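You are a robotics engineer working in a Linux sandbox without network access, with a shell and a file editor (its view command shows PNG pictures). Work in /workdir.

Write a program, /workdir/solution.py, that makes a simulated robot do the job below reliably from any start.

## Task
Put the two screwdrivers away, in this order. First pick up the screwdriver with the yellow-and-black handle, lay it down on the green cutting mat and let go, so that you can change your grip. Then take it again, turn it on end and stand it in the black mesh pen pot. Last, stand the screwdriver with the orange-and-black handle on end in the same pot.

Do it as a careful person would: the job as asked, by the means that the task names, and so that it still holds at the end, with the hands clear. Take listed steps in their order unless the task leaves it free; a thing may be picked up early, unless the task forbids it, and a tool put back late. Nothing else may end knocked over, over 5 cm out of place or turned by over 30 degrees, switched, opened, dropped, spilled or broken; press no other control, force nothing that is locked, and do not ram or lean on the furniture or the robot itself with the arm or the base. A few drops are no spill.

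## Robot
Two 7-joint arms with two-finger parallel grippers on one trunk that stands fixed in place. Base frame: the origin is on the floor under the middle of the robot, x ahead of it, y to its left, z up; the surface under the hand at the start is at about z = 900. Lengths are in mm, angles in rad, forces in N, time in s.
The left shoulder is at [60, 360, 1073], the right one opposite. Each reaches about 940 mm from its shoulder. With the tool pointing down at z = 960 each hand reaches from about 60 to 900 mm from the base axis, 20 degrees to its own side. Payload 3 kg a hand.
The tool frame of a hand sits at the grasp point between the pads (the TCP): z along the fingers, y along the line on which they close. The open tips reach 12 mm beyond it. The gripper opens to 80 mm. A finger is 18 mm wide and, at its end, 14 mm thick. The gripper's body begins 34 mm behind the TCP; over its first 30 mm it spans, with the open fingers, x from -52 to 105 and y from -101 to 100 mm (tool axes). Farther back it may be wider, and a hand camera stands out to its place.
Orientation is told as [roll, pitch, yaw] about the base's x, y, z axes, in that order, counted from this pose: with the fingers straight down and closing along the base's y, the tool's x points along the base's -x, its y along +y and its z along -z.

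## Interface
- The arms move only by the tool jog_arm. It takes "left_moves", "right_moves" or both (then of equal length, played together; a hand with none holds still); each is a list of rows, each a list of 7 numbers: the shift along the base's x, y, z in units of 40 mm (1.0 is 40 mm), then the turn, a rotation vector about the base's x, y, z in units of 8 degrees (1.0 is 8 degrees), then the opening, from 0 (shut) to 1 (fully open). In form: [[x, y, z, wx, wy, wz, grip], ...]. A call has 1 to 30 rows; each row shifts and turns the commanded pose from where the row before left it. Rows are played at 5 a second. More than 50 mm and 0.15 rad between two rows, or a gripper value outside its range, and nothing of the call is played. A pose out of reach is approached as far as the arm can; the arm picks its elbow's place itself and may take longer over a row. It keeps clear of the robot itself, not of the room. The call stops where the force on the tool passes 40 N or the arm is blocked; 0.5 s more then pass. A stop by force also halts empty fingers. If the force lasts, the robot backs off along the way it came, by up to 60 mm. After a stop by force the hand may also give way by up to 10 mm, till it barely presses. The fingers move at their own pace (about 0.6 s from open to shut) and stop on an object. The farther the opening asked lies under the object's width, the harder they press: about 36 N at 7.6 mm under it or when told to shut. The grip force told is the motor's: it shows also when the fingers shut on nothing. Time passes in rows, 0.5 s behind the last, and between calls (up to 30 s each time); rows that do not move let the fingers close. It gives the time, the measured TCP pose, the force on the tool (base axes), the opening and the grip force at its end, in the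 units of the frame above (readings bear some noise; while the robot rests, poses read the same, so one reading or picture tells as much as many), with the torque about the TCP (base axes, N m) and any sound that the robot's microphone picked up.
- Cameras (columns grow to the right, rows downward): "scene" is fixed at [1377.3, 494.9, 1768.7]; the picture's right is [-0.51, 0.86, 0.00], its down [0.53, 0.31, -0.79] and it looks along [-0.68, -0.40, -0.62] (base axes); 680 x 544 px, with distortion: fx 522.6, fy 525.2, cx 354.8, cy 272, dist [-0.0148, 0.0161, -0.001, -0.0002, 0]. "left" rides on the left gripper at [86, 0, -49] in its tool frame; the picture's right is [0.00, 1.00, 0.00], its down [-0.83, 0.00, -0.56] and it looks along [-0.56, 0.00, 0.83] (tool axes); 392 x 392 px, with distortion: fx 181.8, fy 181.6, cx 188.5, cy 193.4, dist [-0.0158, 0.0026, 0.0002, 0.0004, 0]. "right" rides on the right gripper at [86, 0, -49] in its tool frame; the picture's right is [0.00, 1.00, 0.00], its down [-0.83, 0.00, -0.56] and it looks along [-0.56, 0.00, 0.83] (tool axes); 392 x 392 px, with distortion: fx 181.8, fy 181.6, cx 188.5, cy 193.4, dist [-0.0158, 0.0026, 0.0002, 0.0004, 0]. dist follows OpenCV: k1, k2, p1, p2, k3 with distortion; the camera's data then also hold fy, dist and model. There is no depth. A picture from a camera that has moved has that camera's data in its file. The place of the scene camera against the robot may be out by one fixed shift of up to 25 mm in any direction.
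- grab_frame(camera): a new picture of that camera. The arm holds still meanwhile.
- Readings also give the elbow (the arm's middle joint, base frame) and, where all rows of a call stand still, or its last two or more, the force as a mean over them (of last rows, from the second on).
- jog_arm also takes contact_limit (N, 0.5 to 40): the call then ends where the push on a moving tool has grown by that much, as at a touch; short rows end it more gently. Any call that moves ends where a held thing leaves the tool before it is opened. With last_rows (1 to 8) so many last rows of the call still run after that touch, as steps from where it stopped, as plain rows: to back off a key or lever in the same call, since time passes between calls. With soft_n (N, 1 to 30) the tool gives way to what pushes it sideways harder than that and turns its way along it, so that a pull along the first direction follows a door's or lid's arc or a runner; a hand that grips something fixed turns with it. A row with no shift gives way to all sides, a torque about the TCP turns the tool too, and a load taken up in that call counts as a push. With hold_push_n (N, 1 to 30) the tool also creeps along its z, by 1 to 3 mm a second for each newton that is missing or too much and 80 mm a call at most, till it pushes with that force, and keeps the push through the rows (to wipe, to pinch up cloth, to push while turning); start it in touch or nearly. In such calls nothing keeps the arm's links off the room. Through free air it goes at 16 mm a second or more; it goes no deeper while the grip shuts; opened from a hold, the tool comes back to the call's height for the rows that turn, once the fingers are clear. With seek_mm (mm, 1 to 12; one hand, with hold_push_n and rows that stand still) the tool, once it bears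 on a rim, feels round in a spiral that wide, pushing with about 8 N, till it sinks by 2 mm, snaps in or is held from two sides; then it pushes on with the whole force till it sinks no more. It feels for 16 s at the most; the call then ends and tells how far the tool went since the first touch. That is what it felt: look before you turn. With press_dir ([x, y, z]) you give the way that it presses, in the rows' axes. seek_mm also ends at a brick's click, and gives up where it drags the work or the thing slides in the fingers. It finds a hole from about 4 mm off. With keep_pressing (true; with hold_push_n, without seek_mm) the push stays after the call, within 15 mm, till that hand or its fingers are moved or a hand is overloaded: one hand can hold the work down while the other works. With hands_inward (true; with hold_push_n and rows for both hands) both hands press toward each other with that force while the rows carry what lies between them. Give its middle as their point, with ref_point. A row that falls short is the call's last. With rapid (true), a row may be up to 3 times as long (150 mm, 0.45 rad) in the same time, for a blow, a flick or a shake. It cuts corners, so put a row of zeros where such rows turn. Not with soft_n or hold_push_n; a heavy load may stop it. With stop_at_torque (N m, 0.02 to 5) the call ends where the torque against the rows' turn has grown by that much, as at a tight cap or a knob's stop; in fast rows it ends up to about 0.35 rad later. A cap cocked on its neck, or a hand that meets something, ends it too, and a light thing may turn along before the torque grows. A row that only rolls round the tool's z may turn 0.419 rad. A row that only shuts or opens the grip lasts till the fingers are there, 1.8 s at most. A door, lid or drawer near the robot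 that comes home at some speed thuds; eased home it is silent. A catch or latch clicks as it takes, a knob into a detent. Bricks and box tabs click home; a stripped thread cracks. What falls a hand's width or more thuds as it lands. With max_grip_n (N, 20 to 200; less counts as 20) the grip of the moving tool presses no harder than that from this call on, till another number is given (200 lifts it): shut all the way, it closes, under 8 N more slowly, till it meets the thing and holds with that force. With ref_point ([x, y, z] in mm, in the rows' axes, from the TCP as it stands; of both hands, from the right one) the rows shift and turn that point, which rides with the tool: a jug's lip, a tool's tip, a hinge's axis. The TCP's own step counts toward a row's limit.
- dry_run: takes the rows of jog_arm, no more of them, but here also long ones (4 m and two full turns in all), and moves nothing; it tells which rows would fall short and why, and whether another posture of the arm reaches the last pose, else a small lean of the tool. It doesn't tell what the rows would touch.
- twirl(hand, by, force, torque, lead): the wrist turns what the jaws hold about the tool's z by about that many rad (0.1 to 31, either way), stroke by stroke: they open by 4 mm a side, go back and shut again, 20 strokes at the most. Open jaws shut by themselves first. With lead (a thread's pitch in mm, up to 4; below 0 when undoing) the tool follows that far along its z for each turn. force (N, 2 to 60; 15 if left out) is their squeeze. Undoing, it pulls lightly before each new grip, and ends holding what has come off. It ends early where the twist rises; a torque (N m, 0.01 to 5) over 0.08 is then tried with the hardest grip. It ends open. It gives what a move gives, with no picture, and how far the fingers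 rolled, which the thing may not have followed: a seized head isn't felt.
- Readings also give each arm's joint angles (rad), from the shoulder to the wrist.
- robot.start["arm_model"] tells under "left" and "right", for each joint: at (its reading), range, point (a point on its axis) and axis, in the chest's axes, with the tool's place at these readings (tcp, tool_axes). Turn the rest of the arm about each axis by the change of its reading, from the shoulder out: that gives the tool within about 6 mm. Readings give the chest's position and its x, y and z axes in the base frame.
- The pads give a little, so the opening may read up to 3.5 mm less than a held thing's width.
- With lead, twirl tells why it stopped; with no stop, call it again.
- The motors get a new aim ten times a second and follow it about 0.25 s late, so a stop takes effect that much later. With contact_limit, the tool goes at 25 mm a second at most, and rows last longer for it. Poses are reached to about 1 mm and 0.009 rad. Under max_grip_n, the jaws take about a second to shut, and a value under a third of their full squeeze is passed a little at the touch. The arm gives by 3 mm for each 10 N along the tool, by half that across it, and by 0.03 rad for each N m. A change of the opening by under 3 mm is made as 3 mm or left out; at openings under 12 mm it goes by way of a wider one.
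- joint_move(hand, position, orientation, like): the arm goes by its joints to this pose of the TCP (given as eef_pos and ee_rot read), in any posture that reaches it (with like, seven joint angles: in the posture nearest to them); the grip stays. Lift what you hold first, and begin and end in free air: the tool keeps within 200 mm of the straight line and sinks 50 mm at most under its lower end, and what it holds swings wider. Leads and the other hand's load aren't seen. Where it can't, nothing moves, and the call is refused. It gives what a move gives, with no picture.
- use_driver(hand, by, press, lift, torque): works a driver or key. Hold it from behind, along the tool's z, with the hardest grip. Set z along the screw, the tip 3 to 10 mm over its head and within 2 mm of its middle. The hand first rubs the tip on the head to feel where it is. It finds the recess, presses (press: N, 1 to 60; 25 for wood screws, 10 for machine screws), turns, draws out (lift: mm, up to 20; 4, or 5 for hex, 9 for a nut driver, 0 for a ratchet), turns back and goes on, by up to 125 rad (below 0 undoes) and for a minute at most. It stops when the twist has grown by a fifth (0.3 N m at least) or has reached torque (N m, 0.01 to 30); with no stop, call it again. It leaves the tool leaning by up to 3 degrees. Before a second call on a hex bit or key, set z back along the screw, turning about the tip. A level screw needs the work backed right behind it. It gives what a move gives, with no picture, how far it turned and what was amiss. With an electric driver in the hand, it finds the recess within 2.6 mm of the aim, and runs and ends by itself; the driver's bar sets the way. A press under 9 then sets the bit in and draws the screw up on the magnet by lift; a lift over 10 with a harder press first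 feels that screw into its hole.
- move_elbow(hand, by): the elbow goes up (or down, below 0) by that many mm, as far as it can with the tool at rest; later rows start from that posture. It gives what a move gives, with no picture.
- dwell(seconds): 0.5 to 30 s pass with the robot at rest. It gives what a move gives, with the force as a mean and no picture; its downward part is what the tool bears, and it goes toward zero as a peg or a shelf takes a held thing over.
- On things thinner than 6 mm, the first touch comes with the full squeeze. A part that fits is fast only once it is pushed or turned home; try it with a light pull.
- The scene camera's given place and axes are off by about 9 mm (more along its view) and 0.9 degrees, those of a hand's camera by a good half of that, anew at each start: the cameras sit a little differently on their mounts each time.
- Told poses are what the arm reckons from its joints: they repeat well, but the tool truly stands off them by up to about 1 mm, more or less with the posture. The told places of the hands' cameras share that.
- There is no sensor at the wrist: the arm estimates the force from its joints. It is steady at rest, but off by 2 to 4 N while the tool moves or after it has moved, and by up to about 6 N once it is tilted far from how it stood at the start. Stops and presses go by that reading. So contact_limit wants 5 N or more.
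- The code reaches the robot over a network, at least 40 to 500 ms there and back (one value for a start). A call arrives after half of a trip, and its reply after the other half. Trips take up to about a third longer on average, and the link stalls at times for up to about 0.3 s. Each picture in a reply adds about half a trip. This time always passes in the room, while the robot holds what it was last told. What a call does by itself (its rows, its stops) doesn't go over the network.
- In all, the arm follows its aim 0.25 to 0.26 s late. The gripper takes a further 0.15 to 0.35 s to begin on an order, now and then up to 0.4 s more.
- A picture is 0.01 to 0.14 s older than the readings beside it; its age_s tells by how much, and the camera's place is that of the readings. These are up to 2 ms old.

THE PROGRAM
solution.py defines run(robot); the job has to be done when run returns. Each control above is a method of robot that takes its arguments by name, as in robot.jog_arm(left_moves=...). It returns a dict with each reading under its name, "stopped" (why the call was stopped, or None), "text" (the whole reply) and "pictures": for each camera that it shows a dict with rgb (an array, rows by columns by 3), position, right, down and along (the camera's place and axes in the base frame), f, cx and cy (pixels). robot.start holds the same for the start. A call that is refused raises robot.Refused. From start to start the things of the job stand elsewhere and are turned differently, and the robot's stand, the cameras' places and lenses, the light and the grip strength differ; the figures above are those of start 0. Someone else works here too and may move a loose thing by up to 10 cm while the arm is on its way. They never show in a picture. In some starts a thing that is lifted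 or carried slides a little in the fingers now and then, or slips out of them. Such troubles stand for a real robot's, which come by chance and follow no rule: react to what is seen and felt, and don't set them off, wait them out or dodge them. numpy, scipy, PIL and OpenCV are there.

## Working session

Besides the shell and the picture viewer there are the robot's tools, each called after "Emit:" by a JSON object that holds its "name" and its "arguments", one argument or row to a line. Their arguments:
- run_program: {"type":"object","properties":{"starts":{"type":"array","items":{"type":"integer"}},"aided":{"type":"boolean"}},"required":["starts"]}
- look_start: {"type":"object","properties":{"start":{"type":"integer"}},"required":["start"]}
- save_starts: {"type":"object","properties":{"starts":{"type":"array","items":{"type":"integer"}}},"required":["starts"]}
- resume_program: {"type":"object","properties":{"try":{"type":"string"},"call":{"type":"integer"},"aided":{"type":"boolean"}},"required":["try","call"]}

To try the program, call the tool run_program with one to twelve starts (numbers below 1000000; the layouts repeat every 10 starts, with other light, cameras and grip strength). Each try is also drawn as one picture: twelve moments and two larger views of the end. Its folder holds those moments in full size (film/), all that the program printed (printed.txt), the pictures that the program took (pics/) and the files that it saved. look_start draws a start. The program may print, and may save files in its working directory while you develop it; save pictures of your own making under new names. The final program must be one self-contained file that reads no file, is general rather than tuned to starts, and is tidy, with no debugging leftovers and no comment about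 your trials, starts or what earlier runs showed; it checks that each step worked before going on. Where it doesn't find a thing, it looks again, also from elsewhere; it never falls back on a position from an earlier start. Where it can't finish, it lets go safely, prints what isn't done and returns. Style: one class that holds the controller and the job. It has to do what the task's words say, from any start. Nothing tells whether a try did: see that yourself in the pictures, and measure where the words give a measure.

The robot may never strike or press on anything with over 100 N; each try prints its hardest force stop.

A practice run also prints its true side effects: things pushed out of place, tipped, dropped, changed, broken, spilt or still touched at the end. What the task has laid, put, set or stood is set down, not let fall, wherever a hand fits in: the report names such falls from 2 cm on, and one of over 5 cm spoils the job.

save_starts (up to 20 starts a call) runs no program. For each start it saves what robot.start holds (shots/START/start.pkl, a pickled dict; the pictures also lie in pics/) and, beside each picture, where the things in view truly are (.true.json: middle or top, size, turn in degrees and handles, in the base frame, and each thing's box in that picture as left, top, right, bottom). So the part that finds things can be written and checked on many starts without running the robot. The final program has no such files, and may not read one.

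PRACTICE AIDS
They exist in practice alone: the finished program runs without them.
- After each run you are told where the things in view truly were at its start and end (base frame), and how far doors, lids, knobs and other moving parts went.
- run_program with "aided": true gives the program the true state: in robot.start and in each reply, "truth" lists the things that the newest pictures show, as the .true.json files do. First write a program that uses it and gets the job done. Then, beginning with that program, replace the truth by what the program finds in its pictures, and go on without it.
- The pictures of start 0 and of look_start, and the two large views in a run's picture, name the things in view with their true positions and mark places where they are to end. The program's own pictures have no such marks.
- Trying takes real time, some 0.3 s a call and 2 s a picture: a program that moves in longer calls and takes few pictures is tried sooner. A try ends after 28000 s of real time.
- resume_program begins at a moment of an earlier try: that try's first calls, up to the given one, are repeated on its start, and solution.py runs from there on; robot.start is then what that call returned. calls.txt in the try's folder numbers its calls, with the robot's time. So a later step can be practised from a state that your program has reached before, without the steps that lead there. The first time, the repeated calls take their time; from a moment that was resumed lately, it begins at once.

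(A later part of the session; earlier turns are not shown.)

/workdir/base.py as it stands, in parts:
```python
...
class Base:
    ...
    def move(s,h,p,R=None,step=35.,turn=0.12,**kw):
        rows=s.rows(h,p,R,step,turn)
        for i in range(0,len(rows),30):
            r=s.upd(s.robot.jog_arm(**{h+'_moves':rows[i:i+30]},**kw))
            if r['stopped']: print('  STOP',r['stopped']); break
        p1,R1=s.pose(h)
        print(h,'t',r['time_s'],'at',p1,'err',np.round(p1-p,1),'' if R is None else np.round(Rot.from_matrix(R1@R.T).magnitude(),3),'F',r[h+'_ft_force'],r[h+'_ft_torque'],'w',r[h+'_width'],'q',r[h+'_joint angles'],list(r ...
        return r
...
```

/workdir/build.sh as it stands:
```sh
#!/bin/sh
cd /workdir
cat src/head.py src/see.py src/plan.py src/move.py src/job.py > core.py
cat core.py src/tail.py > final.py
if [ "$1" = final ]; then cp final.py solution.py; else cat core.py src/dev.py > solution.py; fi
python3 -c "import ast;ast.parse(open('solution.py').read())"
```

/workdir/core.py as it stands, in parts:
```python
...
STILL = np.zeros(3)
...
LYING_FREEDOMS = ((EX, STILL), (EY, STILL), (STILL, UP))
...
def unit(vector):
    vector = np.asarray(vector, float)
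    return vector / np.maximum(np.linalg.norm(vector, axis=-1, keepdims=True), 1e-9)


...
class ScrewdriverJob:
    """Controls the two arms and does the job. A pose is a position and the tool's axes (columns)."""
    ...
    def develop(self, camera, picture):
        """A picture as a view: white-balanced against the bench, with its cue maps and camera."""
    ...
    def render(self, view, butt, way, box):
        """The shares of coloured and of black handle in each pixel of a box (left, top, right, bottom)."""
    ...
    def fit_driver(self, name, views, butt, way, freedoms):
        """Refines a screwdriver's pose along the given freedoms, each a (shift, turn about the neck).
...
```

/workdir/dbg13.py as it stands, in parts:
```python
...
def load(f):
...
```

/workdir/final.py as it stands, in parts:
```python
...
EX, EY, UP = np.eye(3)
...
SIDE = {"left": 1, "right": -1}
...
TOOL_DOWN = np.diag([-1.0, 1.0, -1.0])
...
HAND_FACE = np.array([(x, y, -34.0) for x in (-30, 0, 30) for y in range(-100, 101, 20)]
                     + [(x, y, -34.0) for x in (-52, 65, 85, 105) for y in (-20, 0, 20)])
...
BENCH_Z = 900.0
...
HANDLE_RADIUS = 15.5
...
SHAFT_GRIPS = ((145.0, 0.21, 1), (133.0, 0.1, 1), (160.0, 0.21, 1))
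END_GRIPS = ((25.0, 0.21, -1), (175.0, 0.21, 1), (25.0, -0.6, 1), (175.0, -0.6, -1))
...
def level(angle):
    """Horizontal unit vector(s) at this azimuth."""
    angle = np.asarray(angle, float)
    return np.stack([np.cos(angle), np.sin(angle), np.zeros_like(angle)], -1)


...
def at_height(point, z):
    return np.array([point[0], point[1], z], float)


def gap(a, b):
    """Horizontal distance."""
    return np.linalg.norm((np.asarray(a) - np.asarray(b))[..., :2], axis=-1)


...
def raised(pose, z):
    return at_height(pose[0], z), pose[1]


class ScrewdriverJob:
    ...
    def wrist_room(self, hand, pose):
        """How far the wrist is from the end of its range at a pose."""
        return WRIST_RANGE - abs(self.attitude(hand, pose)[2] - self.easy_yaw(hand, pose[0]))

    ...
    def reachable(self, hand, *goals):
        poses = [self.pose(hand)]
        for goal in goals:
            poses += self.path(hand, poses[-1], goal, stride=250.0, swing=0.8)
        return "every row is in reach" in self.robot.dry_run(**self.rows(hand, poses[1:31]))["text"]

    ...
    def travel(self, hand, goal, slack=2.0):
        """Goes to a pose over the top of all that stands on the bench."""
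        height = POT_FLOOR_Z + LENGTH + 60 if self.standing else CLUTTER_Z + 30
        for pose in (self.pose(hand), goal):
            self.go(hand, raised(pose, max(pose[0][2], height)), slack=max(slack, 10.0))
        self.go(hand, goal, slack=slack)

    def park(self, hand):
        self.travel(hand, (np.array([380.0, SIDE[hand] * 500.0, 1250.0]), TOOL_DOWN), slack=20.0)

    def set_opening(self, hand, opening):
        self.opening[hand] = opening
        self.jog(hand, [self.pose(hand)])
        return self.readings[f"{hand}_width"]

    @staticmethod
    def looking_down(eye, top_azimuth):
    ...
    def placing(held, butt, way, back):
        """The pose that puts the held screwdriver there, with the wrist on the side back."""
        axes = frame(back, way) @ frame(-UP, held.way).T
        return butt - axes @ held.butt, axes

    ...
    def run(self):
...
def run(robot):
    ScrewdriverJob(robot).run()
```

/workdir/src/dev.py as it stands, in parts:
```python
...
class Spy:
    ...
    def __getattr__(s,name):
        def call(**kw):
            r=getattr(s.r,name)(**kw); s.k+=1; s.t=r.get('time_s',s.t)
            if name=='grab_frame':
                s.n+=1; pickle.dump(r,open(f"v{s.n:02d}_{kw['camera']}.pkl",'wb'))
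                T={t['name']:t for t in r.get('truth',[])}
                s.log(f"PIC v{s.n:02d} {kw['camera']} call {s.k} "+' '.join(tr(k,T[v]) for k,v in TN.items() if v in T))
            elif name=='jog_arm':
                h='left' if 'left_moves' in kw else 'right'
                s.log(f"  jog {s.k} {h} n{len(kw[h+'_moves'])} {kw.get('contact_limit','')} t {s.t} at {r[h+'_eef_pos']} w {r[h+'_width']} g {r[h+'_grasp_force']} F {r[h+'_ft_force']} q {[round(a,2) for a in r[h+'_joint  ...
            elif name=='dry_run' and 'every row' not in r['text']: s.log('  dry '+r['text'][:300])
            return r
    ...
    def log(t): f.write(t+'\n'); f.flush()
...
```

```bash
cd /workdir && python3 - <<'E'
def rep(f,a,b):
    s=open(f).read(); assert s.count(a)==1,(f,a,s.count(a)); open(f,'w').write(s.replace(a,b))
M='src/move.py'
rep(M,"""    def park(self, hand):
        self.travel(hand, (np.array([380.0, SIDE[hand] * 500.0, 1250.0]), TOOL_DOWN), slack=20.0)
""","""    def park(self, hand):
        \"\"\"Draws an empty hand back to its side and unwinds the upper arm if its ways have twisted it.\"\"\"
        place, joints = [380.0, SIDE[hand] * 500.0, 1250.0], f"{hand}_joint angles"
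        self.travel(hand, (np.array(place), TOOL_DOWN), slack=20.0)
        if abs(self.readings[joints][2] - self.robot.start[joints][2]) > 0.8:
            with suppress(self.robot.Refused):
                self.readings.update(self.robot.joint_move(
                    hand=hand, position=place, orientation=[0.0, 0.0, 0.0], like=list(self.robot.start[joints])))
""")
rep('src/dev.py',"""            elif name=='dry_run'""","""            elif name=='joint_move': s.log(f"JOINT_MOVE {kw['hand']} t {s.t} {r[kw['hand']+'_eef_pos']} {r[kw['hand']+'_joint angles']} {r['stopped']}")
            elif name=='dry_run'""")
E
cat > harness_end.py <<'E'
s=open('/workdir/solution.py').read()
assert s.endswith("    job.run()\n")
s=s[:-len("    job.run()\n")]+'''
    st={'n':0,'spot':0}; cg=job.choose_grip; cs=job.choose_spot
    def which():
        return int(np.argmin([gap(job.pot,np.array([x,y,0])) for x,y in ((472,27),(424,-36),(438,-86),(391,-111))]))
    def cg2(hand,name,grips,least):
        if name=='orange' and st['spot']<2:
            if grips is SHAFT_GRIPS: return None
            g=cg(hand,name,[END_GRIPS[which()]],least); log(f'INJECT grip {g}')
            if g: return g
        return cg(hand,name,grips,least)
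    def cs2(hand,on_mat):
        held=job.held[hand]
        if held.name=='orange':
            st['spot']+=1
            if st['spot']==1:
                p,lat=((112,59),(88,59),(135,50),(66,60))[which()]; best=[]
                for a in range(0,360,10):
                    for sd in (1,-1):
                        way=level(np.radians(a)); butt=at_height(job.pot-p*way+sd*lat*np.cross(UP,way),BENCH_Z+HANDLE_RADIUS)
                        pose=job.placing(held,butt,way,UP); ax=butt+np.linspace(0,204,8)[:,None]*way
                        face=pose[0]+HAND_FACE@pose[1].T
                        if job.wrist_room(hand,pose)>0.3 and gap(face,job.pot).min()>47 and ax[:,0].min()>job.plan.edge+40 and ax[:,0].max()<job.plan.edge+270:
                            best.append((ax[:,1].mean(),pose))
                for _,pose in sorted(best,key=lambda b:b[0]):
                    if job.reachable(hand,raised(pose,1175),pose): log('INJECT spot'); return pose
        return cs(hand,on_mat)
    job.choose_grip=cg2; job.choose_spot=cs2
    job.run()
'''
open('/workdir/solution.py','w').write(s)
E
./build.sh && awk '{ if (length($0)>120) print FILENAME": "FNR": "length($0) }' final.py; python3 harness_end.py
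```

```text
(no output)
```

Emit:
{"name": "run_program", "arguments": {
  "starts": [13,27,16,10],
  "aided": true
}}

```text
start 13: the program ran to its end; ended at 173 s after 117 calls; force stops 0; side effects: none; picture: runs/018_start13/film.png
truly, at the start (base frame, mm): flat screwdriver middle [379.0, 337.0, 915.0], turned -113.0 degrees; cutting mat middle [848.0, 248.0, 901.0], turned -90.0 degrees; pen pot middle [472.0, 27.0, 949.0], turned 5.0 degrees; cross screwdriver middle [454.0, -306.0, 915.0], turned -121.0 degrees; programmer lid middle [649.0, -350.0, 959.0], turned to -0.0 degrees (shut 0.0, open 105.0); flash button middle [577.0, -393.0, 943.0], slid to -0.0 (shut 0.0, open 2.0); board programmer middle [635.0, -350.0, 927.0], turned -90.0 degrees; printed meter cover middle [665.0, 373.0, 928.0], turned 2.0 degrees; brass check valve middle [705.0, 300.0, 925.0], turned 96.0 degrees; display lens middle [628.0, 12.0, 904.0], turned 145.0 degrees; hand pump plunger middle [666.0, -510.0, 1022.0], slid to -0.0 (shut 0.0, open 35.0); brass union nut middle [725.0, 418.0, 926.0], turned to -0.0 degrees (shut 0.0, open 360.0); white probe lead middle [694.0, 136.0, 905.0]; flow meter middle [788.0, 266.0, 932.0], turned 62.0 degrees; four-pin plug middle [767.0, -49.0, 905.0], turned 20.0 degrees; white printed meter body middle [793.0, 344.0, 921.0], turned 44.0 degrees
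truly, at the end (base frame, mm): flat screwdriver middle [458.0, 48.0, 1010.0], turned 107.0 degrees; cutting mat middle [848.0, 248.0, 901.0], turned -90.0 degrees; pen pot middle [472.0, 27.0, 949.0], turned 5.0 degrees; cross screwdriver middle [484.0, 12.0, 1005.0], turned -64.0 degrees; hand pump plunger middle [666.0, -510.0, 1022.0], slid to -0.0 (shut 0.0, open 35.0); red vent tap middle [622.0, -592.0, 953.0], turned to 90.0 degrees (shut 0.0, open 90.0); brass port plug middle [666.0, -584.0, 960.0], turned -90.0 degrees; air proof tester middle [630.0, -550.0, 942.0], turned -90.0 degrees; programmer lid middle [649.0, -350.0, 959.0], turned to -0.0 degrees (shut 0.0, open 105.0); board programmer middle [635.0, -350.0, 927.0], turned -90.0 degrees; printed meter cover middle [665.0, 373.0, 928.0], turned 2.0 degrees
truly, parts that move: programmer lid turns from 0 (shut) to 105 (open) degrees: -0 at the start, -0 to -0 on the way, -0 at the end; flash button slides from 0 (shut) to 2 (open) mm: -0 at the start, -0 to -0 on the way, -0 at the end; hand pump plunger slides from 0 (shut) to 35 (open) mm: -0 at the start, -0 to -0 on the way, -0 at the end; brass union nut turns from 0 (shut) to 360 (open) degrees: -0 at the start, -0 to -0 on the way, -0 at the end; red vent tap turns from 0 (shut) to 90 (open) degrees: 90 at the start, 90 to 90 on the way, 90 at the end; logger rocker switch turns from -11 (shut) to 11 (open) degrees: -11 at the start, -11 to -11 on the way, -11 at the end; ribbed union nut turns from 0 (shut) to 360 (open) degrees: 0 at the start, 0 to 0 on the way, 0 at the end
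Both screwdrivers stand in the pot.

start 27: the program ran to its end; ended at 378 s after 240 calls; force stops 0; side effects: none; picture: runs/018_start27/film.png
truly, at the start (base frame, mm): flat screwdriver middle [314.0, 171.0, 915.0], turned 58.0 degrees; cutting mat middle [848.0, 248.0, 901.0], turned -90.0 degrees; pen pot middle [424.0, -36.0, 949.0], turned -122.0 degrees; cross screwdriver middle [423.0, -399.0, 915.0], turned -168.0 degrees; programmer lid middle [650.0, -350.0, 959.0], turned to -0.0 degrees (shut 0.0, open 105.0); flash button middle [577.0, -393.0, 943.0], slid to -0.0 (shut 0.0, open 2.0); board programmer middle [635.0, -350.0, 927.0], turned -90.0 degrees; brass check valve middle [705.0, 300.0, 925.0], turned 96.0 degrees; printed meter cover middle [665.0, 373.0, 928.0], turned 2.0 degrees; display lens middle [628.0, 12.0, 904.0], turned 145.0 degrees; white probe lead middle [694.0, 136.0, 905.0]; hand pump plunger middle [666.0, -510.0, 1022.0], slid to -0.0 (shut 0.0, open 35.0); grey printed turbine body middle [731.0, 93.0, 921.0], turned 97.0 degrees
truly, at the end (base frame, mm): flat screwdriver middle [418.0, -21.0, 1010.0], turned 58.0 degrees; cutting mat middle [848.0, 248.0, 901.0], turned -90.0 degrees; pen pot middle [424.0, -36.0, 949.0], turned -122.0 degrees; cross screwdriver middle [423.0, -399.0, 915.0], turned -168.0 degrees; hand pump plunger middle [666.0, -510.0, 1022.0], slid to -0.0 (shut 0.0, open 35.0); red vent tap middle [622.0, -592.0, 953.0], turned to 90.0 degrees (shut 0.0, open 90.0); brass port plug middle [666.0, -584.0, 960.0], turned -90.0 degrees; air proof tester middle [630.0, -550.0, 942.0], turned -90.0 degrees; programmer lid middle [650.0, -350.0, 959.0], turned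 to -0.0 degrees (shut 0.0, open 105.0); board programmer middle [635.0, -350.0, 927.0], turned -90.0 degrees; printed meter cover middle [665.0, 373.0, 928.0], turned 2.0 degrees
truly, parts that move: programmer lid turns from 0 (shut) to 105 (open) degrees: -0 at the start, -0 to -0 on the way, -0 at the end; flash button slides from 0 (shut) to 2 (open) mm: -0 at the start, -0 to -0 on the way, -0 at the end; hand pump plunger slides from 0 (shut) to 35 (open) mm: -0 at the start, -0 to -0 on the way, -0 at the end; red vent tap turns from 0 (shut) to 90 (open) degrees: 90 at the start, 90 to 90 on the way, 90 at the end; brass union nut turns from 0 (shut) to 360 (open) degrees: -0 at the start, -0 to -0 on the way, -0 at the end; logger rocker switch turns from -11 (shut) to 11 (open) degrees: -11 at the start, -11 to -11 on the way, -11 at the end
Setback: the right arm cannot reach [ 353. -411.  917.].
Setback: the right arm cannot reach [ 353. -412.  917.].
Setback: the right arm cannot reach [ 354. -413.  917.].
Setback: the right arm cannot reach [ 353. -411.  917.].
Setback: the right arm cannot reach [ 352. -411.  917.].
Setback: the right arm cannot reach [ 353. -412.  917.].
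Not done: stand the orange screwdriver in the pot.

start 16: the program ran to its end; ended at 590 s after 537 calls; force stops 0; side effects: none; picture: runs/018_start16/film.png
truly, at the start (base frame, mm): flat screwdriver middle [531.0, 289.0, 915.0], turned -80.0 degrees; cutting mat middle [948.0, 198.0, 901.0], turned -90.0 degrees; pen pot middle [438.0, -86.0, 949.0], turned -29.0 degrees; cross screwdriver middle [432.0, -343.0, 915.0], turned -35.0 degrees; printed meter cover middle [765.0, 323.0, 928.0], turned 2.0 degrees; brass check valve middle [805.0, 250.0, 925.0], turned 96.0 degrees; white probe lead middle [794.0, 86.0, 905.0]; programmer lid middle [749.0, -400.0, 959.0], turned to -0.0 degrees (shut 0.0, open 105.0); flash button middle [677.0, -443.0, 943.0], slid to -0.0 (shut 0.0, open 2.0); brass union nut middle [825.0, 368.0, 926.0], turned to -0.0 degrees (shut 0.0, open 360.0); display lens middle [728.0, -38.0, 904.0], turned 145.0 degrees; grey printed turbine body middle [831.0, 42.0, 921.0], turned 97.0 degrees; flow meter middle [888.0, 216.0, 932.0], turned 62.0 degrees
truly, at the end (base frame, mm): flat screwdriver middle [779.0, 540.0, 918.0], turned -103.0 degrees; cutting mat middle [948.0, 198.0, 901.0], turned -90.0 degrees; pen pot middle [438.0, -86.0, 949.0], turned -29.0 degrees; cross screwdriver middle [432.0, -343.0, 915.0], turned -35.0 degrees
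truly, parts that move: programmer lid turns from 0 (shut) to 105 (open) degrees: -0 at the start, -0 to -0 on the way, -0 at the end; flash button slides from 0 (shut) to 2 (open) mm: -0 at the start, -0 to -0 on the way, -0 at the end; brass union nut turns from 0 (shut) to 360 (open) degrees: -0 at the start, -0 to -0 on the way, -0 at the end; hand pump plunger slides from 0 (shut) to 35 (open) mm: -0 at the start, -0 to -0 on the way, -0 at the end; logger rocker switch turns from -11 (shut) to 11 (open) degrees: -11 at the start, -11 to -11 on the way, -11 at the end; back nuts drawer slides from 0 (shut) to 105 (open) mm: 0 at the start, 0 to 0 on the way, 0 at the end; spacers drawer slides from 0 (shut) to 105 (open) mm: 0 at the start, 0 to 0 on the way, 0 at the end; spare drawer slides from 0 (shut) to 105 (open) mm: 0 at the start, 0 to 0 on the way, 0 at the end
Setback: the left arm cannot reach [ 789.  589. 1060.].
Setback: the left arm cannot reach [ 791.  588. 1120.].
Setback: the left arm cannot reach [ 791.  587. 1120.].
Setback: the yellow screwdriver could not be gripped.
Setback: the yellow screwdriver could not be gripped.
Setback: the yellow screwdriver could not be gripped.
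Not done: stand the yellow screwdriver in the pot; stand the orange screwdriver in the pot.

start 10: the program ran to its end; ended at 312 s after 201 calls; force stops 0; side effects: none; picture: runs/018_start10/film.png
truly, at the start (base frame, mm): flat screwdriver middle [475.0, 257.0, 915.0], turned -100.0 degrees; cutting mat middle [848.0, 198.0, 901.0], turned -90.0 degrees; pen pot middle [391.0, -111.0, 949.0], turned 29.0 degrees; cross screwdriver middle [431.0, -395.0, 915.0], turned -82.0 degrees; brass check valve middle [705.0, 250.0, 925.0], turned 96.0 degrees; printed meter cover middle [665.0, 323.0, 928.0], turned 2.0 degrees; flow meter middle [788.0, 216.0, 932.0], turned 62.0 degrees; programmer lid middle [649.0, -400.0, 959.0], turned to -0.0 degrees (shut 0.0, open 105.0); white probe lead middle [694.0, 86.0, 905.0]; brass union nut middle [725.0, 368.0, 926.0], turned to -0.0 degrees (shut 0.0, open 360.0); grey printed turbine body middle [731.0, 42.0, 921.0], turned 97.0 degrees; white printed meter body middle [793.0, 294.0, 921.0], turned 44.0 degrees; flash button middle [577.0, -443.0, 943.0], slid to -0.0 (shut 0.0, open 2.0); board programmer middle [635.0, -400.0, 927.0], turned -90.0 degrees; grey sensor manifold middle [839.0, 127.0, 918.0], turned -2.0 degrees; brass pressure sensor middle [820.0, 102.0, 915.0], turned -2.0 degrees
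truly, at the end (base frame, mm): flat screwdriver middle [383.0, -95.0, 1010.0], turned 57.0 degrees; cutting mat middle [848.0, 198.0, 901.0], turned -90.0 degrees; pen pot middle [391.0, -111.0, 949.0], turned 29.0 degrees; cross screwdriver middle [406.0, -128.0, 1006.0], turned -46.0 degrees; hand pump plunger middle [666.0, -560.0, 1022.0], slid to -0.0 (shut 0.0, open 35.0); red vent tap middle [622.0, -642.0, 953.0], turned to 90.0 degrees (shut 0.0, open 90.0); programmer lid middle [649.0, -400.0, 959.0], turned to -0.0 degrees (shut 0.0, open 105.0); air proof tester middle [630.0, -600.0, 942.0], turned -90.0 degrees; brass port plug middle [666.0, -634.0, 960.0], turned -90.0 degrees; board programmer middle [635.0, -400.0, 927.0], turned -90.0 degrees
truly, parts that move: programmer lid turns from 0 (shut) to 105 (open) degrees: -0 at the start, -0 to -0 on the way, -0 at the end; brass union nut turns from 0 (shut) to 360 (open) degrees: -0 at the start, -0 to -0 on the way, -0 at the end; flash button slides from 0 (shut) to 2 (open) mm: -0 at the start, -0 to -0 on the way, -0 at the end; hand pump plunger slides from 0 (shut) to 35 (open) mm: -0 at the start, -0 to -0 on the way, -0 at the end; red vent tap turns from 0 (shut) to 90 (open) degrees: 90 at the start, 90 to 90 on the way, 90 at the end; logger rocker switch turns from -11 (shut) to 11 (open) degrees: -11 at the start, -11 to -11 on the way, -11 at the end; back nuts drawer slides from 0 (shut) to 105 (open) mm: 0 at the start, 0 to 0 on the way, 0 at the end; spacers drawer slides from 0 (shut) to 105 (open) mm: 0 at the start, 0 to 0 on the way, 0 at the end
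Both screwdrivers stand in the pot.
```

```bash
cd /workdir && F='s/ orange butt.*//; s/ F \[[^]]*\]//; s/ g [0-9.]*//'; grep -v "^    fit\|^see_pot\|^place_in\|^see_lying\|^level_route" runs/018_start16/log.txt | sed "$F" | awk '/^pick_up/{p=1} p' | cut -c1-175 | head -30; echo ...; grep "JOINT\|RAISED\|^choose_grip\|^still" runs/018_start16/log.txt | grep -v "^stand_in" | cut -c1-130 | sed -n '4,12p;22,32p'
```

```text
pick_up(yellow) -> left [0.5s]
choose_spot(left) -> ([686.3, 451.3, 919.2],arr) [0.1s]
  jog 35 left n3  t 51.6 at [535.9, 249.2, 964.9] w 5.3 q [-1.35, -0.44, 1.6, 2.32, 0.31, 0.92, 1.77]  
  jog 36 left n10  t 54.2 at [638.7, 440.2, 965.3] w 5.3 q [-2.15, -0.46, 2.01, 2.11, 0.29, 0.77, 1.02]  
  jog 37 left n3  t 55.5 at [686.0, 451.0, 964.8] w 5.3 q [-2.33, -0.57, 2.14, 1.93, 0.37, 0.83, 0.96]  
carry(left) -> None [0.2s]
  jog 38 left n12 6.0 t 58.8 at [685.9, 451.0, 917.8] w 5.3 q [-2.38, -0.65, 2.2, 1.94, 0.45, 0.76, 0.94] stopped in row 12 (left hand): the force on the tool changed by as mu
  jog 39 left n1  t 60.5 at [685.8, 451.0, 917.3] w 57.1 q [-2.38, -0.65, 2.2, 1.94, 0.46, 0.76, 0.93]  
  jog 40 left n6  t 62.3 at [685.9, 451.1, 1019.9] w 57.1 q [-2.27, -0.51, 2.04, 1.88, 0.32, 0.95, 0.99]  
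lay_down(left) -> None [0.3s]
  jog 41 left n2  t 63.3 at [686.1, 451.0, 1060.3] w 57.1 q [-2.22, -0.47, 1.98, 1.83, 0.28, 1.03, 1.0]  
  jog 42 left n2  t 64.4 at [695.0, 488.4, 1119.8] w 57.1 q [-2.51, -0.48, 2.1, 1.54, 0.42, 1.36, 0.86]  
  jog 43 left n1  t 65.6 at [694.8, 488.6, 1119.9] w 80.1 q [-2.51, -0.48, 2.1, 1.54, 0.42, 1.37, 0.86]  
PIC v12 left call 44 yellow butt [725.5, 595.3, 918.0] way [-0.26, -0.97, 0.0]
lay_on_mat(yellow) -> None [1.2s]
PIC v13 left call 45 yellow butt [725.5, 595.3, 918.0] way [-0.26, -0.97, 0.0]
choose_grip(left,yellow) -> (145.00,0.21,1) [0.0s]
  jog 47 left n6  t 68.9 at [688.8, 454.1, 999.8] w 58.0 q [-2.28, -0.56, 2.05, 1.88, 0.37, 0.92, 0.95]  
PIC v14 left call 48 yellow butt [730.5, 599.3, 918.0] way [-0.26, -0.97, 0.0]
still_there(yellow,left) -> {butt=[723.3, 591.7, 918.5] way=[-0.25, -0.97, 0.0] match=0.81 black=0.93} [0.0s]
  jog 49 left n1  t 69.9 at [687.2, 450.4, 990.5] w 58.0 q [-2.29, -0.56, 2.07, 1.9, 0.37, 0.89, 0.97]  
  jog 50 left n16 6.0 t 73.8 at [687.4, 452.4, 919.7] w 58.0 q [-2.38, -0.66, 2.19, 1.93, 0.46, 0.78, 0.94]  
PIC v15 left call 51 yellow butt [803.7, 647.2, 918.0] way [-0.22, -0.97, 0.0]
still_there(yellow,left) -> None [0.1s]
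  jog 52 left n4  t 75.4 at [687.8, 451.8, 1060.0] w 58.0 q [-2.23, -0.49, 1.98, 1.81, 0.3, 1.04, 1.0]  
  jog 53 left n2  t 76.6 at [695.5, 488.4, 1120.1] w 58.0 q [-2.5, -0.49, 2.09, 1.54, 0.43, 1.36, 0.86]  
  jog 54 left n1  t 77.8 at [696.0, 487.8, 1120.1] w 80.1 q [-2.5, -0.49, 2.09, 1.54, 0.43, 1.36, 0.86]  
PIC v16 left call 55 yellow butt [803.7, 647.2, 918.0] way [-0.22, -0.97, 0.0]
  jog 56 left n3  t 80.3 at [779.8, 540.2, 1119.9] w 80.1 q [-2.85, -1.06, 1.77, 0.86, 1.05, 1.76, 0.77]  
PIC v17 left call 57 yellow butt [803.7, 647.2, 918.0] way [-0.22, -0.97, 0.0]
...
choose_grip(left,yellow) -> (145.00,0.21,1) [0.0s]
still_there(yellow,left) -> {butt=[723.3, 591.7, 918.5] way=[-0.25, -0.97, 0.0] match=0.81 black=0.93} [0.0s]
still_there(yellow,left) -> None [0.1s]
choose_grip(left,yellow) -> None [0.0s]
choose_grip(left,yellow) -> (175.00,0.21,1) [0.0s]
still_there(yellow,left) -> {butt=[801.2, 643.8, 918.5] way=[-0.22, -0.98, 0.0] match=0.76 black=0.90} [0.0s]
still_there(yellow,left) -> None [0.1s]
choose_grip(left,yellow) -> None [0.0s]
choose_grip(left,yellow) -> (58.00,0.00,1) [0.0s]
still_there(yellow,left) -> None [0.1s]
choose_grip(left,yellow) -> None [0.0s]
choose_grip(left,yellow) -> (175.00,0.21,1) [0.0s]
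still_there(yellow,left) -> {butt=[801.4, 644.5, 918.5] way=[-0.22, -0.98, 0.0] match=0.76 black=0.90} [0.0s]
still_there(yellow,left) -> None [0.1s]
choose_grip(left,yellow) -> None [0.0s]
choose_grip(left,yellow) -> (58.00,0.00,-1) [0.0s]
pick_up RAISED RuntimeError('the left arm cannot reach [ 791.  588. 1120.]')
choose_grip(left,yellow) -> None [0.0s]
choose_grip(left,yellow) -> (175.00,0.21,1) [0.0s]
still_there(yellow,left) -> {butt=[801.6, 643.7, 918.5] way=[-0.23, -0.97, 0.0] match=0.78 black=0.90} [0.0s]
```

```bash
cd /workdir && F='s/ yellow centre.*//; s/ F \[[^]]*\]//; s/ g [0-9.]*//'; grep -v "^    fit\|^see_pot\|^place_in\|^see_lying\|^level_route" runs/018_start27/log.txt | sed "$F" | awk '/^INJECT/{p=1} p' | cut -c1-165 | head -12; for s in 13 10; do echo == $s; grep "JOINT\|RAISED\|^choose_grip.*orange\|INJECT\|^lay_down" runs/018_start$s/log.txt | cut -c1-120; done
```

```text
INJECT grip (175.0, 0.21, 1)
  jog 80 right n6  t 128.8 at [356.0, -414.9, 996.4] w 58.0 q [0.28, -0.98, -0.64, 3.03, -0.6, 0.85, 0.01]  
PIC v22 right call 81
still_there(orange,right) -> {butt=[525.3, -380.8, 915.5] way=[-0.98, -0.17, 0.0] match=0.68 black=0.79} [0.0s]
  jog 82 right n1  t 129.8 at [353.2, -410.9, 986.8] w 58.0 q [0.4, -1.04, -0.78, 3.03, -0.77, 0.92, 0.15]  
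  jog 83 right n16 6.0 t 132.0 at [353.2, -411.3, 957.8] w 58.0 q [0.57, -1.15, -1.06, 3.03, -1.09, 1.01, 0.32]  
  jog 84 right n10 6.0 t 132.7 at [353.3, -411.3, 957.8] w 58.0 q [0.57, -1.15, -1.06, 3.03, -1.09, 1.01, 0.32]  
  jog 85 right n10 6.0 t 133.5 at [353.3, -411.3, 957.8] w 58.0 q [0.57, -1.15, -1.06, 3.03, -1.09, 1.01, 0.32]  
  jog 86 right n10 6.0 t 134.2 at [353.3, -411.3, 957.8] w 58.0 q [0.57, -1.15, -1.06, 3.03, -1.09, 1.01, 0.32]  
  jog 87 right n10 6.0 t 135.0 at [353.3, -411.3, 957.8] w 58.0 q [0.57, -1.15, -1.06, 3.03, -1.09, 1.01, 0.32]  
pick_up RAISED RuntimeError('the right arm cannot reach [ 353. -411.  917.]')
stand_in_pot RAISED RuntimeError('the right arm cannot reach [ 353. -411.  917.]')
== 13
lay_down(left) -> None [0.4s]
choose_grip(right,orange) -> None [0.0s]
INJECT grip None
choose_grip(right,orange) -> (145.00,0.21,1) [0.0s]
== 10
lay_down(left) -> None [0.3s]
lay_down(left) -> None [0.7s]
choose_grip(right,orange) -> (175.00,-0.60,-1) [0.0s]
INJECT grip (175.0, -0.6, -1)
INJECT spot
lay_down(right) -> None [0.9s]
choose_grip(right,orange) -> (175.00,-0.60,-1) [0.0s]
INJECT grip (175.0, -0.6, -1)
lay_down(right) -> None [0.5s]
choose_grip(right,orange) -> (145.00,0.21,1) [0.0s]
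```

```bash
cd /workdir && F='s/ orange butt.*//; s/ F \[[^]]*\]//; s/ g [0-9.]*//'; grep -c JOINT runs/018_start*/log.txt; grep "JOINT" runs/018_start16/log.txt | head -3; grep -n "^  jog.*left" runs/018_start16/log.txt | sed "$F" | cut -c1-110 | sed -n '1,12p'; grep "^choose_grip" runs/018_start16/log.txt | head -2; awk '/^PIC v17/{p=1} p' runs/018_start16/log.txt | grep -v "^see_pot\|^see_lying\|^  dry" | sed "$F" | cut -c1-135 | sed -n '3,40p' | grep -v "^PIC"
```

```text
runs/018_start10/log.txt:0
runs/018_start13/log.txt:0
runs/018_start16/log.txt:0
runs/018_start27/log.txt:6
2:  jog 2 left n5  t 4.0 at [513.3, 299.4, 1241.8] w 80.1 q [0.09, 0.1, 0.01, 1.46, 0.07, 2.16, 0.12]  
4:  jog 4 left n7  t 6.3 at [381.1, 500.4, 1248.9] w 80.1 q [-0.07, -0.67, -0.23, 2.21, -0.14, 1.57, -0.26]  
20:  jog 17 left n17  t 28.3 at [462.7, -122.2, 1111.5] w 80.1 q [0.84, 0.93, 0.16, 0.51, -0.16, 2.3, -0.06]  
23:  jog 20 left n17  t 33.0 at [455.9, -48.0, 1111.4] w 80.1 q [0.65, -0.02, -0.0, 2.07, 0.68, 1.07, 1.46]  
26:  jog 22 left n8  t 35.7 at [489.7, 102.5, 1110.8] w 80.1 q [0.42, -0.04, -0.28, 2.31, 1.33, 1.52, 0.87]  
76:  jog 24 left n14  t 40.2 at [527.5, 285.3, 1119.7] w 80.1 q [0.16, -0.26, 0.0, 2.23, 0.0, 1.18, 1.88]  
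83:  jog 27 left n6  t 43.2 at [537.2, 251.8, 997.4] w 58.0 q [-0.94, -0.1, 1.21, 2.3, -0.12, 0.96, 2.07]  
87:  jog 29 left n1  t 44.2 at [536.1, 249.1, 986.9] w 58.0 q [-1.11, -0.11, 1.39, 2.31, -0.11, 0.94, 2.08]  
88:  jog 30 left n16 6.0 t 48.0 at [536.0, 249.1, 916.1] w 58.0 q [-1.54, -0.43, 1.83, 2.36, 0.33, 0.79, 1.79]
92:  jog 32 left n1  t 49.9 at [536.0, 249.2, 916.2] w 5.3 q [-1.55, -0.43, 1.83, 2.35, 0.32, 0.8, 1.78]  
96:  jog 35 left n3  t 51.6 at [535.9, 249.2, 964.9] w 5.3 q [-1.35, -0.44, 1.6, 2.32, 0.31, 0.92, 1.77]  
97:  jog 36 left n10  t 54.2 at [638.7, 440.2, 965.3] w 5.3 q [-2.15, -0.46, 2.01, 2.11, 0.29, 0.77, 1.02]  
choose_grip(left,yellow) -> (145.00,0.21,1) [0.0s]
choose_grip(left,yellow) -> (145.00,0.21,1) [0.0s]
    fit yellow {butt=[780.0, 542.4, 918.5] way=[0.23, 0.97, 0.0] match=0.67 black=0.93}
choose_grip(left,yellow) -> None [0.0s]
choose_grip(left,yellow) -> (175.00,0.21,1) [0.0s]
  jog 65 left n6  t 83.8 at [764.3, 473.1, 1001.0] w 58.0 q [-2.37, -1.19, 1.68, 1.45, 1.04, 1.36, 0.73]  
    fit yellow {butt=[801.2, 643.8, 918.5] way=[-0.22, -0.98, 0.0] match=0.76 black=0.90}
still_there(yellow,left) -> {butt=[801.2, 643.8, 918.5] way=[-0.22, -0.98, 0.0] match=0.76 black=0.90} [0.0s]
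  jog 67 left n1  t 84.9 at [762.5, 473.3, 989.6] w 58.0 q [-2.36, -1.2, 1.69, 1.47, 1.05, 1.34, 0.72]  
  jog 68 left n16 6.0 t 88.7 at [763.0, 473.3, 919.3] w 58.0 q [-2.36, -1.29, 1.76, 1.51, 1.14, 1.24, 0.7]  
    fit yellow {butt=[823.5, 741.1, 918.5] way=[-0.22, -0.98, 0.0] match=0.06 black=0.05}
still_there(yellow,left) -> None [0.1s]
  jog 70 left n4  t 90.4 at [762.8, 472.9, 1059.8] w 58.0 q [-2.38, -1.13, 1.63, 1.39, 0.99, 1.44, 0.73]  
  jog 71 left n3  t 91.7 at [777.3, 540.4, 1119.6] w 58.0 q [-2.84, -1.05, 1.78, 0.88, 1.03, 1.75, 0.78]  
  jog 72 left n1  t 92.9 at [777.8, 540.3, 1120.1] w 80.1 q [-2.84, -1.04, 1.78, 0.88, 1.04, 1.75, 0.78]  
    fit yellow {butt=[803.5, 644.1, 918.5] way=[-0.22, -0.98, 0.0] match=0.81 black=0.94}
    fit yellow {butt=[779.9, 543.0, 918.5] way=[0.23, 0.97, 0.0] match=0.68 black=0.93}
choose_grip(left,yellow) -> None [0.0s]
choose_grip(left,yellow) -> (58.00,0.00,1) [0.0s]
  jog 81 left n6  t 96.4 at [790.7, 587.0, 1000.1] w 58.0 q [-2.85, -1.29, 1.66, 0.97, 1.29, 1.65, 0.66]  
    fit yellow {butt=[803.0, 644.9, 918.5] way=[-0.23, -0.97, 0.0] match=0.82 black=0.97}
still_there(yellow,left) -> {butt=[803.0, 644.9, 918.5] way=[-0.23, -0.97, 0.0] match=0.82 black=0.97} [0.0s]
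  jog 83 left n1  t 97.5 at [789.4, 588.8, 990.4] w 58.0 q [-2.85, -1.3, 1.67, 0.99, 1.29, 1.64, 0.65]  
  jog 84 left n16 6.0 t 100.3 at [789.3, 589.3, 953.5] w 58.0 q [-2.82, -1.34, 1.7, 1.04, 1.31, 1.58, 0.63] stopped in row 11 (left han
  jog 85 left n8 6.0 t 101.5 at [789.3, 589.2, 953.5] w 58.0 q [-2.82, -1.34, 1.7, 1.04, 1.31, 1.58, 0.63] stopped in row 3 (left hand)
  jog 86 left n3  t 102.5 at [788.8, 589.0, 1004.4] w 58.0 q [-2.86, -1.32, 1.6, 0.97, 1.35, 1.69, 0.65]  
  jog 87 left n2  t 103.3 at [788.5, 588.0, 1010.4] w 58.0 q [-2.86, -1.31, 1.6, 0.96, 1.34, 1.7, 0.65]  
  jog 88 left n2  t 104.1 at [788.4, 587.9, 1014.8] w 58.0 q [-2.86, -1.31, 1.59, 0.95, 1.34, 1.7, 0.66]  
  jog 89 left n2  t 104.9 at [787.1, 587.3, 1019.1] w 58.0 q [-2.86, -1.3, 1.59, 0.96, 1.34, 1.71, 0.65]  
  jog 90 left n2  t 105.8 at [787.3, 587.5, 1023.1] w 58.0 q [-2.86, -1.3, 1.59, 0.95, 1.33, 1.71, 0.66]  
pick_up RAISED RuntimeError('the left arm cannot reach [ 789.  589. 1060.]')
stand_in_pot RAISED RuntimeError('the left arm cannot reach [ 789.  589. 1060.]')
  jog 91 left n1  t 107.0 at [787.3, 587.4, 1023.0] w 80.1 q [-2.86, -1.3, 1.59, 0.95, 1.33, 1.71, 0.66]  
  jog 92 left n1  t 108.0 at [787.0, 587.6, 1027.1] w 80.1 q [-2.87, -1.29, 1.59, 0.94, 1.33, 1.72, 0.66]  
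  jog 93 left n1  t 108.8 at [787.0, 585.5, 1033.3] w 80.1 q [-2.86, -1.28, 1.58, 0.95, 1.33, 1.72, 0.65]  
  jog 94 left n1  t 109.6 at [786.9, 585.8, 1036.1] w 80.1 q [-2.86, -1.28, 1.58, 0.94, 1.33, 1.72, 0.65]  
```

```bash
cd /workdir && python3 - <<'E'
import pickle,numpy as np
from PIL import Image
ims=[pickle.load(open(f'runs/018_start16/v{n}_left.pkl','rb'))['pictures']['left']['rgb'] for n in (17,18,19)]
Image.fromarray(np.hstack(ims)).save('view/m.png')
E
grep "^PIC v19" runs/018_start16/log.txt | cut -c1-100; awk '/^PIC v10/{p=1} p' runs/018_start16/log.txt | grep -B4 "^choose_grip" | head -6 | cut -c1-200; grep -B5 -m1 "^choose_grip" runs/018_start16/log.txt | grep dry | cut -c1-220; grep JOINT runs/018_start27/log.txt | head -2
```

```text
PIC v19 left call 69 yellow butt [803.7, 647.2, 918.0] way [-0.22, -0.97, 0.0] orange butt [346.0, -
    fit yellow {butt=[725.3, 593.4, 918.5] way=[-0.26, -0.97, 0.0] match=0.80 black=0.90}
    fit yellow {butt=[698.4, 492.6, 918.5] way=[0.26, 0.97, 0.0] match=0.68 black=0.88}
see_lying(yellow) -> {butt=[725.3, 593.4, 918.5] way=[-0.26, -0.97, 0.0] match=0.80 black=0.90} [0.0s]
see_pot() -> None [0.1s]
choose_grip(left,yellow) -> (145.00,0.21,1) [0.0s]
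--
JOINT_MOVE right t 142.0 [379.3, -500.4, 1249.7] [0.084, -0.693, -0.332, 2.21, -0.211, 1.599, -0.18] None
JOINT_MOVE right t 185.1 [379.9, -500.4, 1249.3] [0.082, -0.691, -0.332, 2.208, -0.206, 1.597, -0.18] None
```

View /workdir/view/m.png

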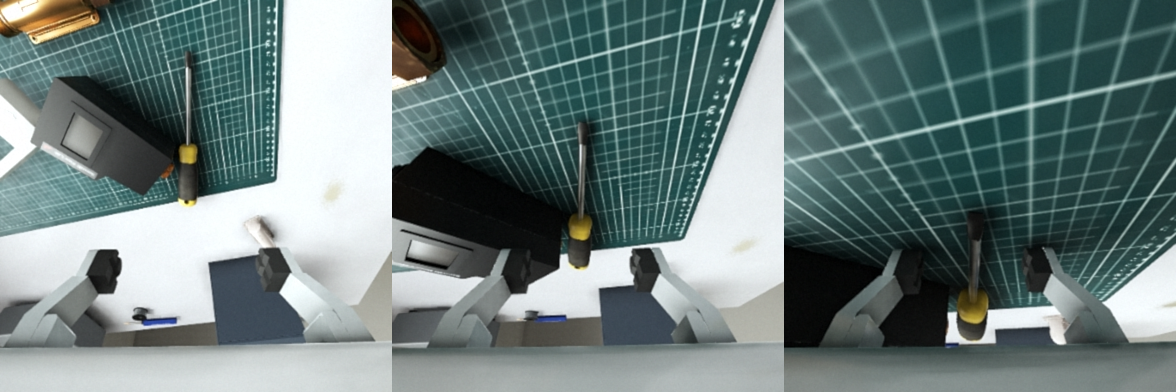

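```bash
cd /workdir && cat > dbg18.py <<'E'
import pickle,glob,numpy as np
from core import *
from PIL import Image
job=ScrewdriverJob(SimpleNamespace(start={}))
st=pickle.load(open(glob.glob('runs/018_start16/state_survey*')[0],'rb')); job.mount=st['mount']
v=job.develop('left',pickle.load(open('runs/018_start16/v19_left.pkl','rb'))['pictures']['left'])
butt=np.array([801.2,643.8,918.5]); way=unit([-0.22,-0.976,0])
box=np.array([150,270,230,360]); r=job.render(v,butt,way,box); cut=np.s_[270:360,150:230]
print(v.rgb[300,188],v.colour['yellow'][300,188],r[...,0].sum(),v.colour['yellow'][cut].sum())
im=np.hstack([np.clip(v.rgb[cut],0,1),np.dstack([r[...,0],v.colour['yellow'][cut],r[...,1]]),np.dstack([v.dark[cut]]*3)])
Image.fromarray(np.uint8(im*255)).resize((720,270),0).save('view/m.png')
for fr in (LYING_FREEDOMS,[(np.cross(way,UP),STILL)],[(np.cross(way,UP),STILL),(UP,STILL)]):
    f=job.fit_driver('yellow',[v],butt,way,fr); print(np.round(f.butt),round(f.match,2),round(f.black,2))
E
python3 dbg18.py
```

```text
[0.74285716 0.511811   0.232     ] 0.0 908.7804 105.571884
[825. 755. 918.] 0.05 0.04
[801. 644. 918.] 0.09 0.26
[801. 644. 914.] 0.11 0.3
```

View /workdir/view/m.png

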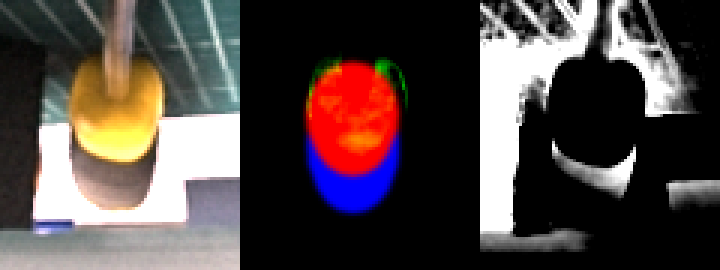

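```bash
cd /workdir && python3 - <<'E'
import glob,numpy as np
from PIL import Image
def white(rgb):
    p=rgb[::3,::3].reshape(-1,3).astype(np.float32); l=p.min(1); lo,hi=np.percentile(l,[72,94]); return np.median(p[(l>=lo)&(l<=hi)],0)
for d in ['018_start16','014_start100','014_start103','014_start106','015_start654','015_start876','015_start987']:
    for cam in ('left','right'):
        fs=sorted(glob.glob(f'runs/{d}/pics/*_{cam}.png'))[:22]
        W=np.array([white(np.array(Image.open(f).convert('RGB'))) for f in fs]); r=W[:,0]/W[:,1]; b=W[:,2]/W[:,1]
        print(d[4:],cam[0],'first',W[0].astype(int),'G',*np.percentile(W[:,1],[0,20,50,100]).astype(int),'R/G',*np.round(np.percentile(r,[0,20,50,100]),2),'B/G',*np.round(np.percentile(b,[0,50,100]),2))
E
```

```text
start16 l first [246 252 254] G 127 222 235 253 R/G 0.83 0.97 0.97 0.98 B/G 0.98 1.01 1.01
start16 r first [225 227 229] G 190 201 212 232 R/G 0.99 0.99 0.99 0.99 B/G 1.0 1.01 1.01
start100 l first [231 221 219] G 194 202 211 230 R/G 1.04 1.04 1.04 1.05 B/G 0.99 0.99 1.0
start100 r first [243 238 240] G 211 215 229 238 R/G 1.02 1.02 1.02 1.04 B/G 1.0 1.0 1.01
start103 l first [203 197 191] G 129 175 183 197 R/G 1.03 1.03 1.04 1.05 B/G 0.93 0.97 0.97
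start103 r first [206 197 194] G 141 164 194 222 R/G 1.03 1.03 1.05 1.09 B/G 0.95 0.97 0.99
start106 l first [163 160 162] G 116 158 166 181 R/G 0.99 1.02 1.02 1.03 B/G 1.0 1.01 1.02
start106 r first [202 205 212] G 185 204 210 235 R/G 0.98 0.99 0.99 1.0 B/G 1.03 1.04 1.05
start654 l first [200 198 202] G 129 184 195 212 R/G 0.98 1.01 1.01 1.02 B/G 1.01 1.02 1.03
start654 r first [173 170 170] G 170 184 204 230 R/G 1.01 1.01 1.01 1.02 B/G 1.0 1.01 1.02
start876 l first [219 210 208] G 170 198 210 249 R/G 1.02 1.04 1.04 1.05 B/G 0.98 0.99 0.99
start876 r first [241 238 234] G 205 217 224 252 R/G 1.01 1.01 1.02 1.02 B/G 0.98 0.98 0.99
start987 l first [219 224 233] G 170 210 219 238 R/G 0.96 0.97 0.98 0.98 B/G 1.03 1.04 1.06
start987 r first [208 197 199] G 148 179 197 210 R/G 1.05 1.05 1.05 1.06 B/G 1.0 1.0 1.03
```

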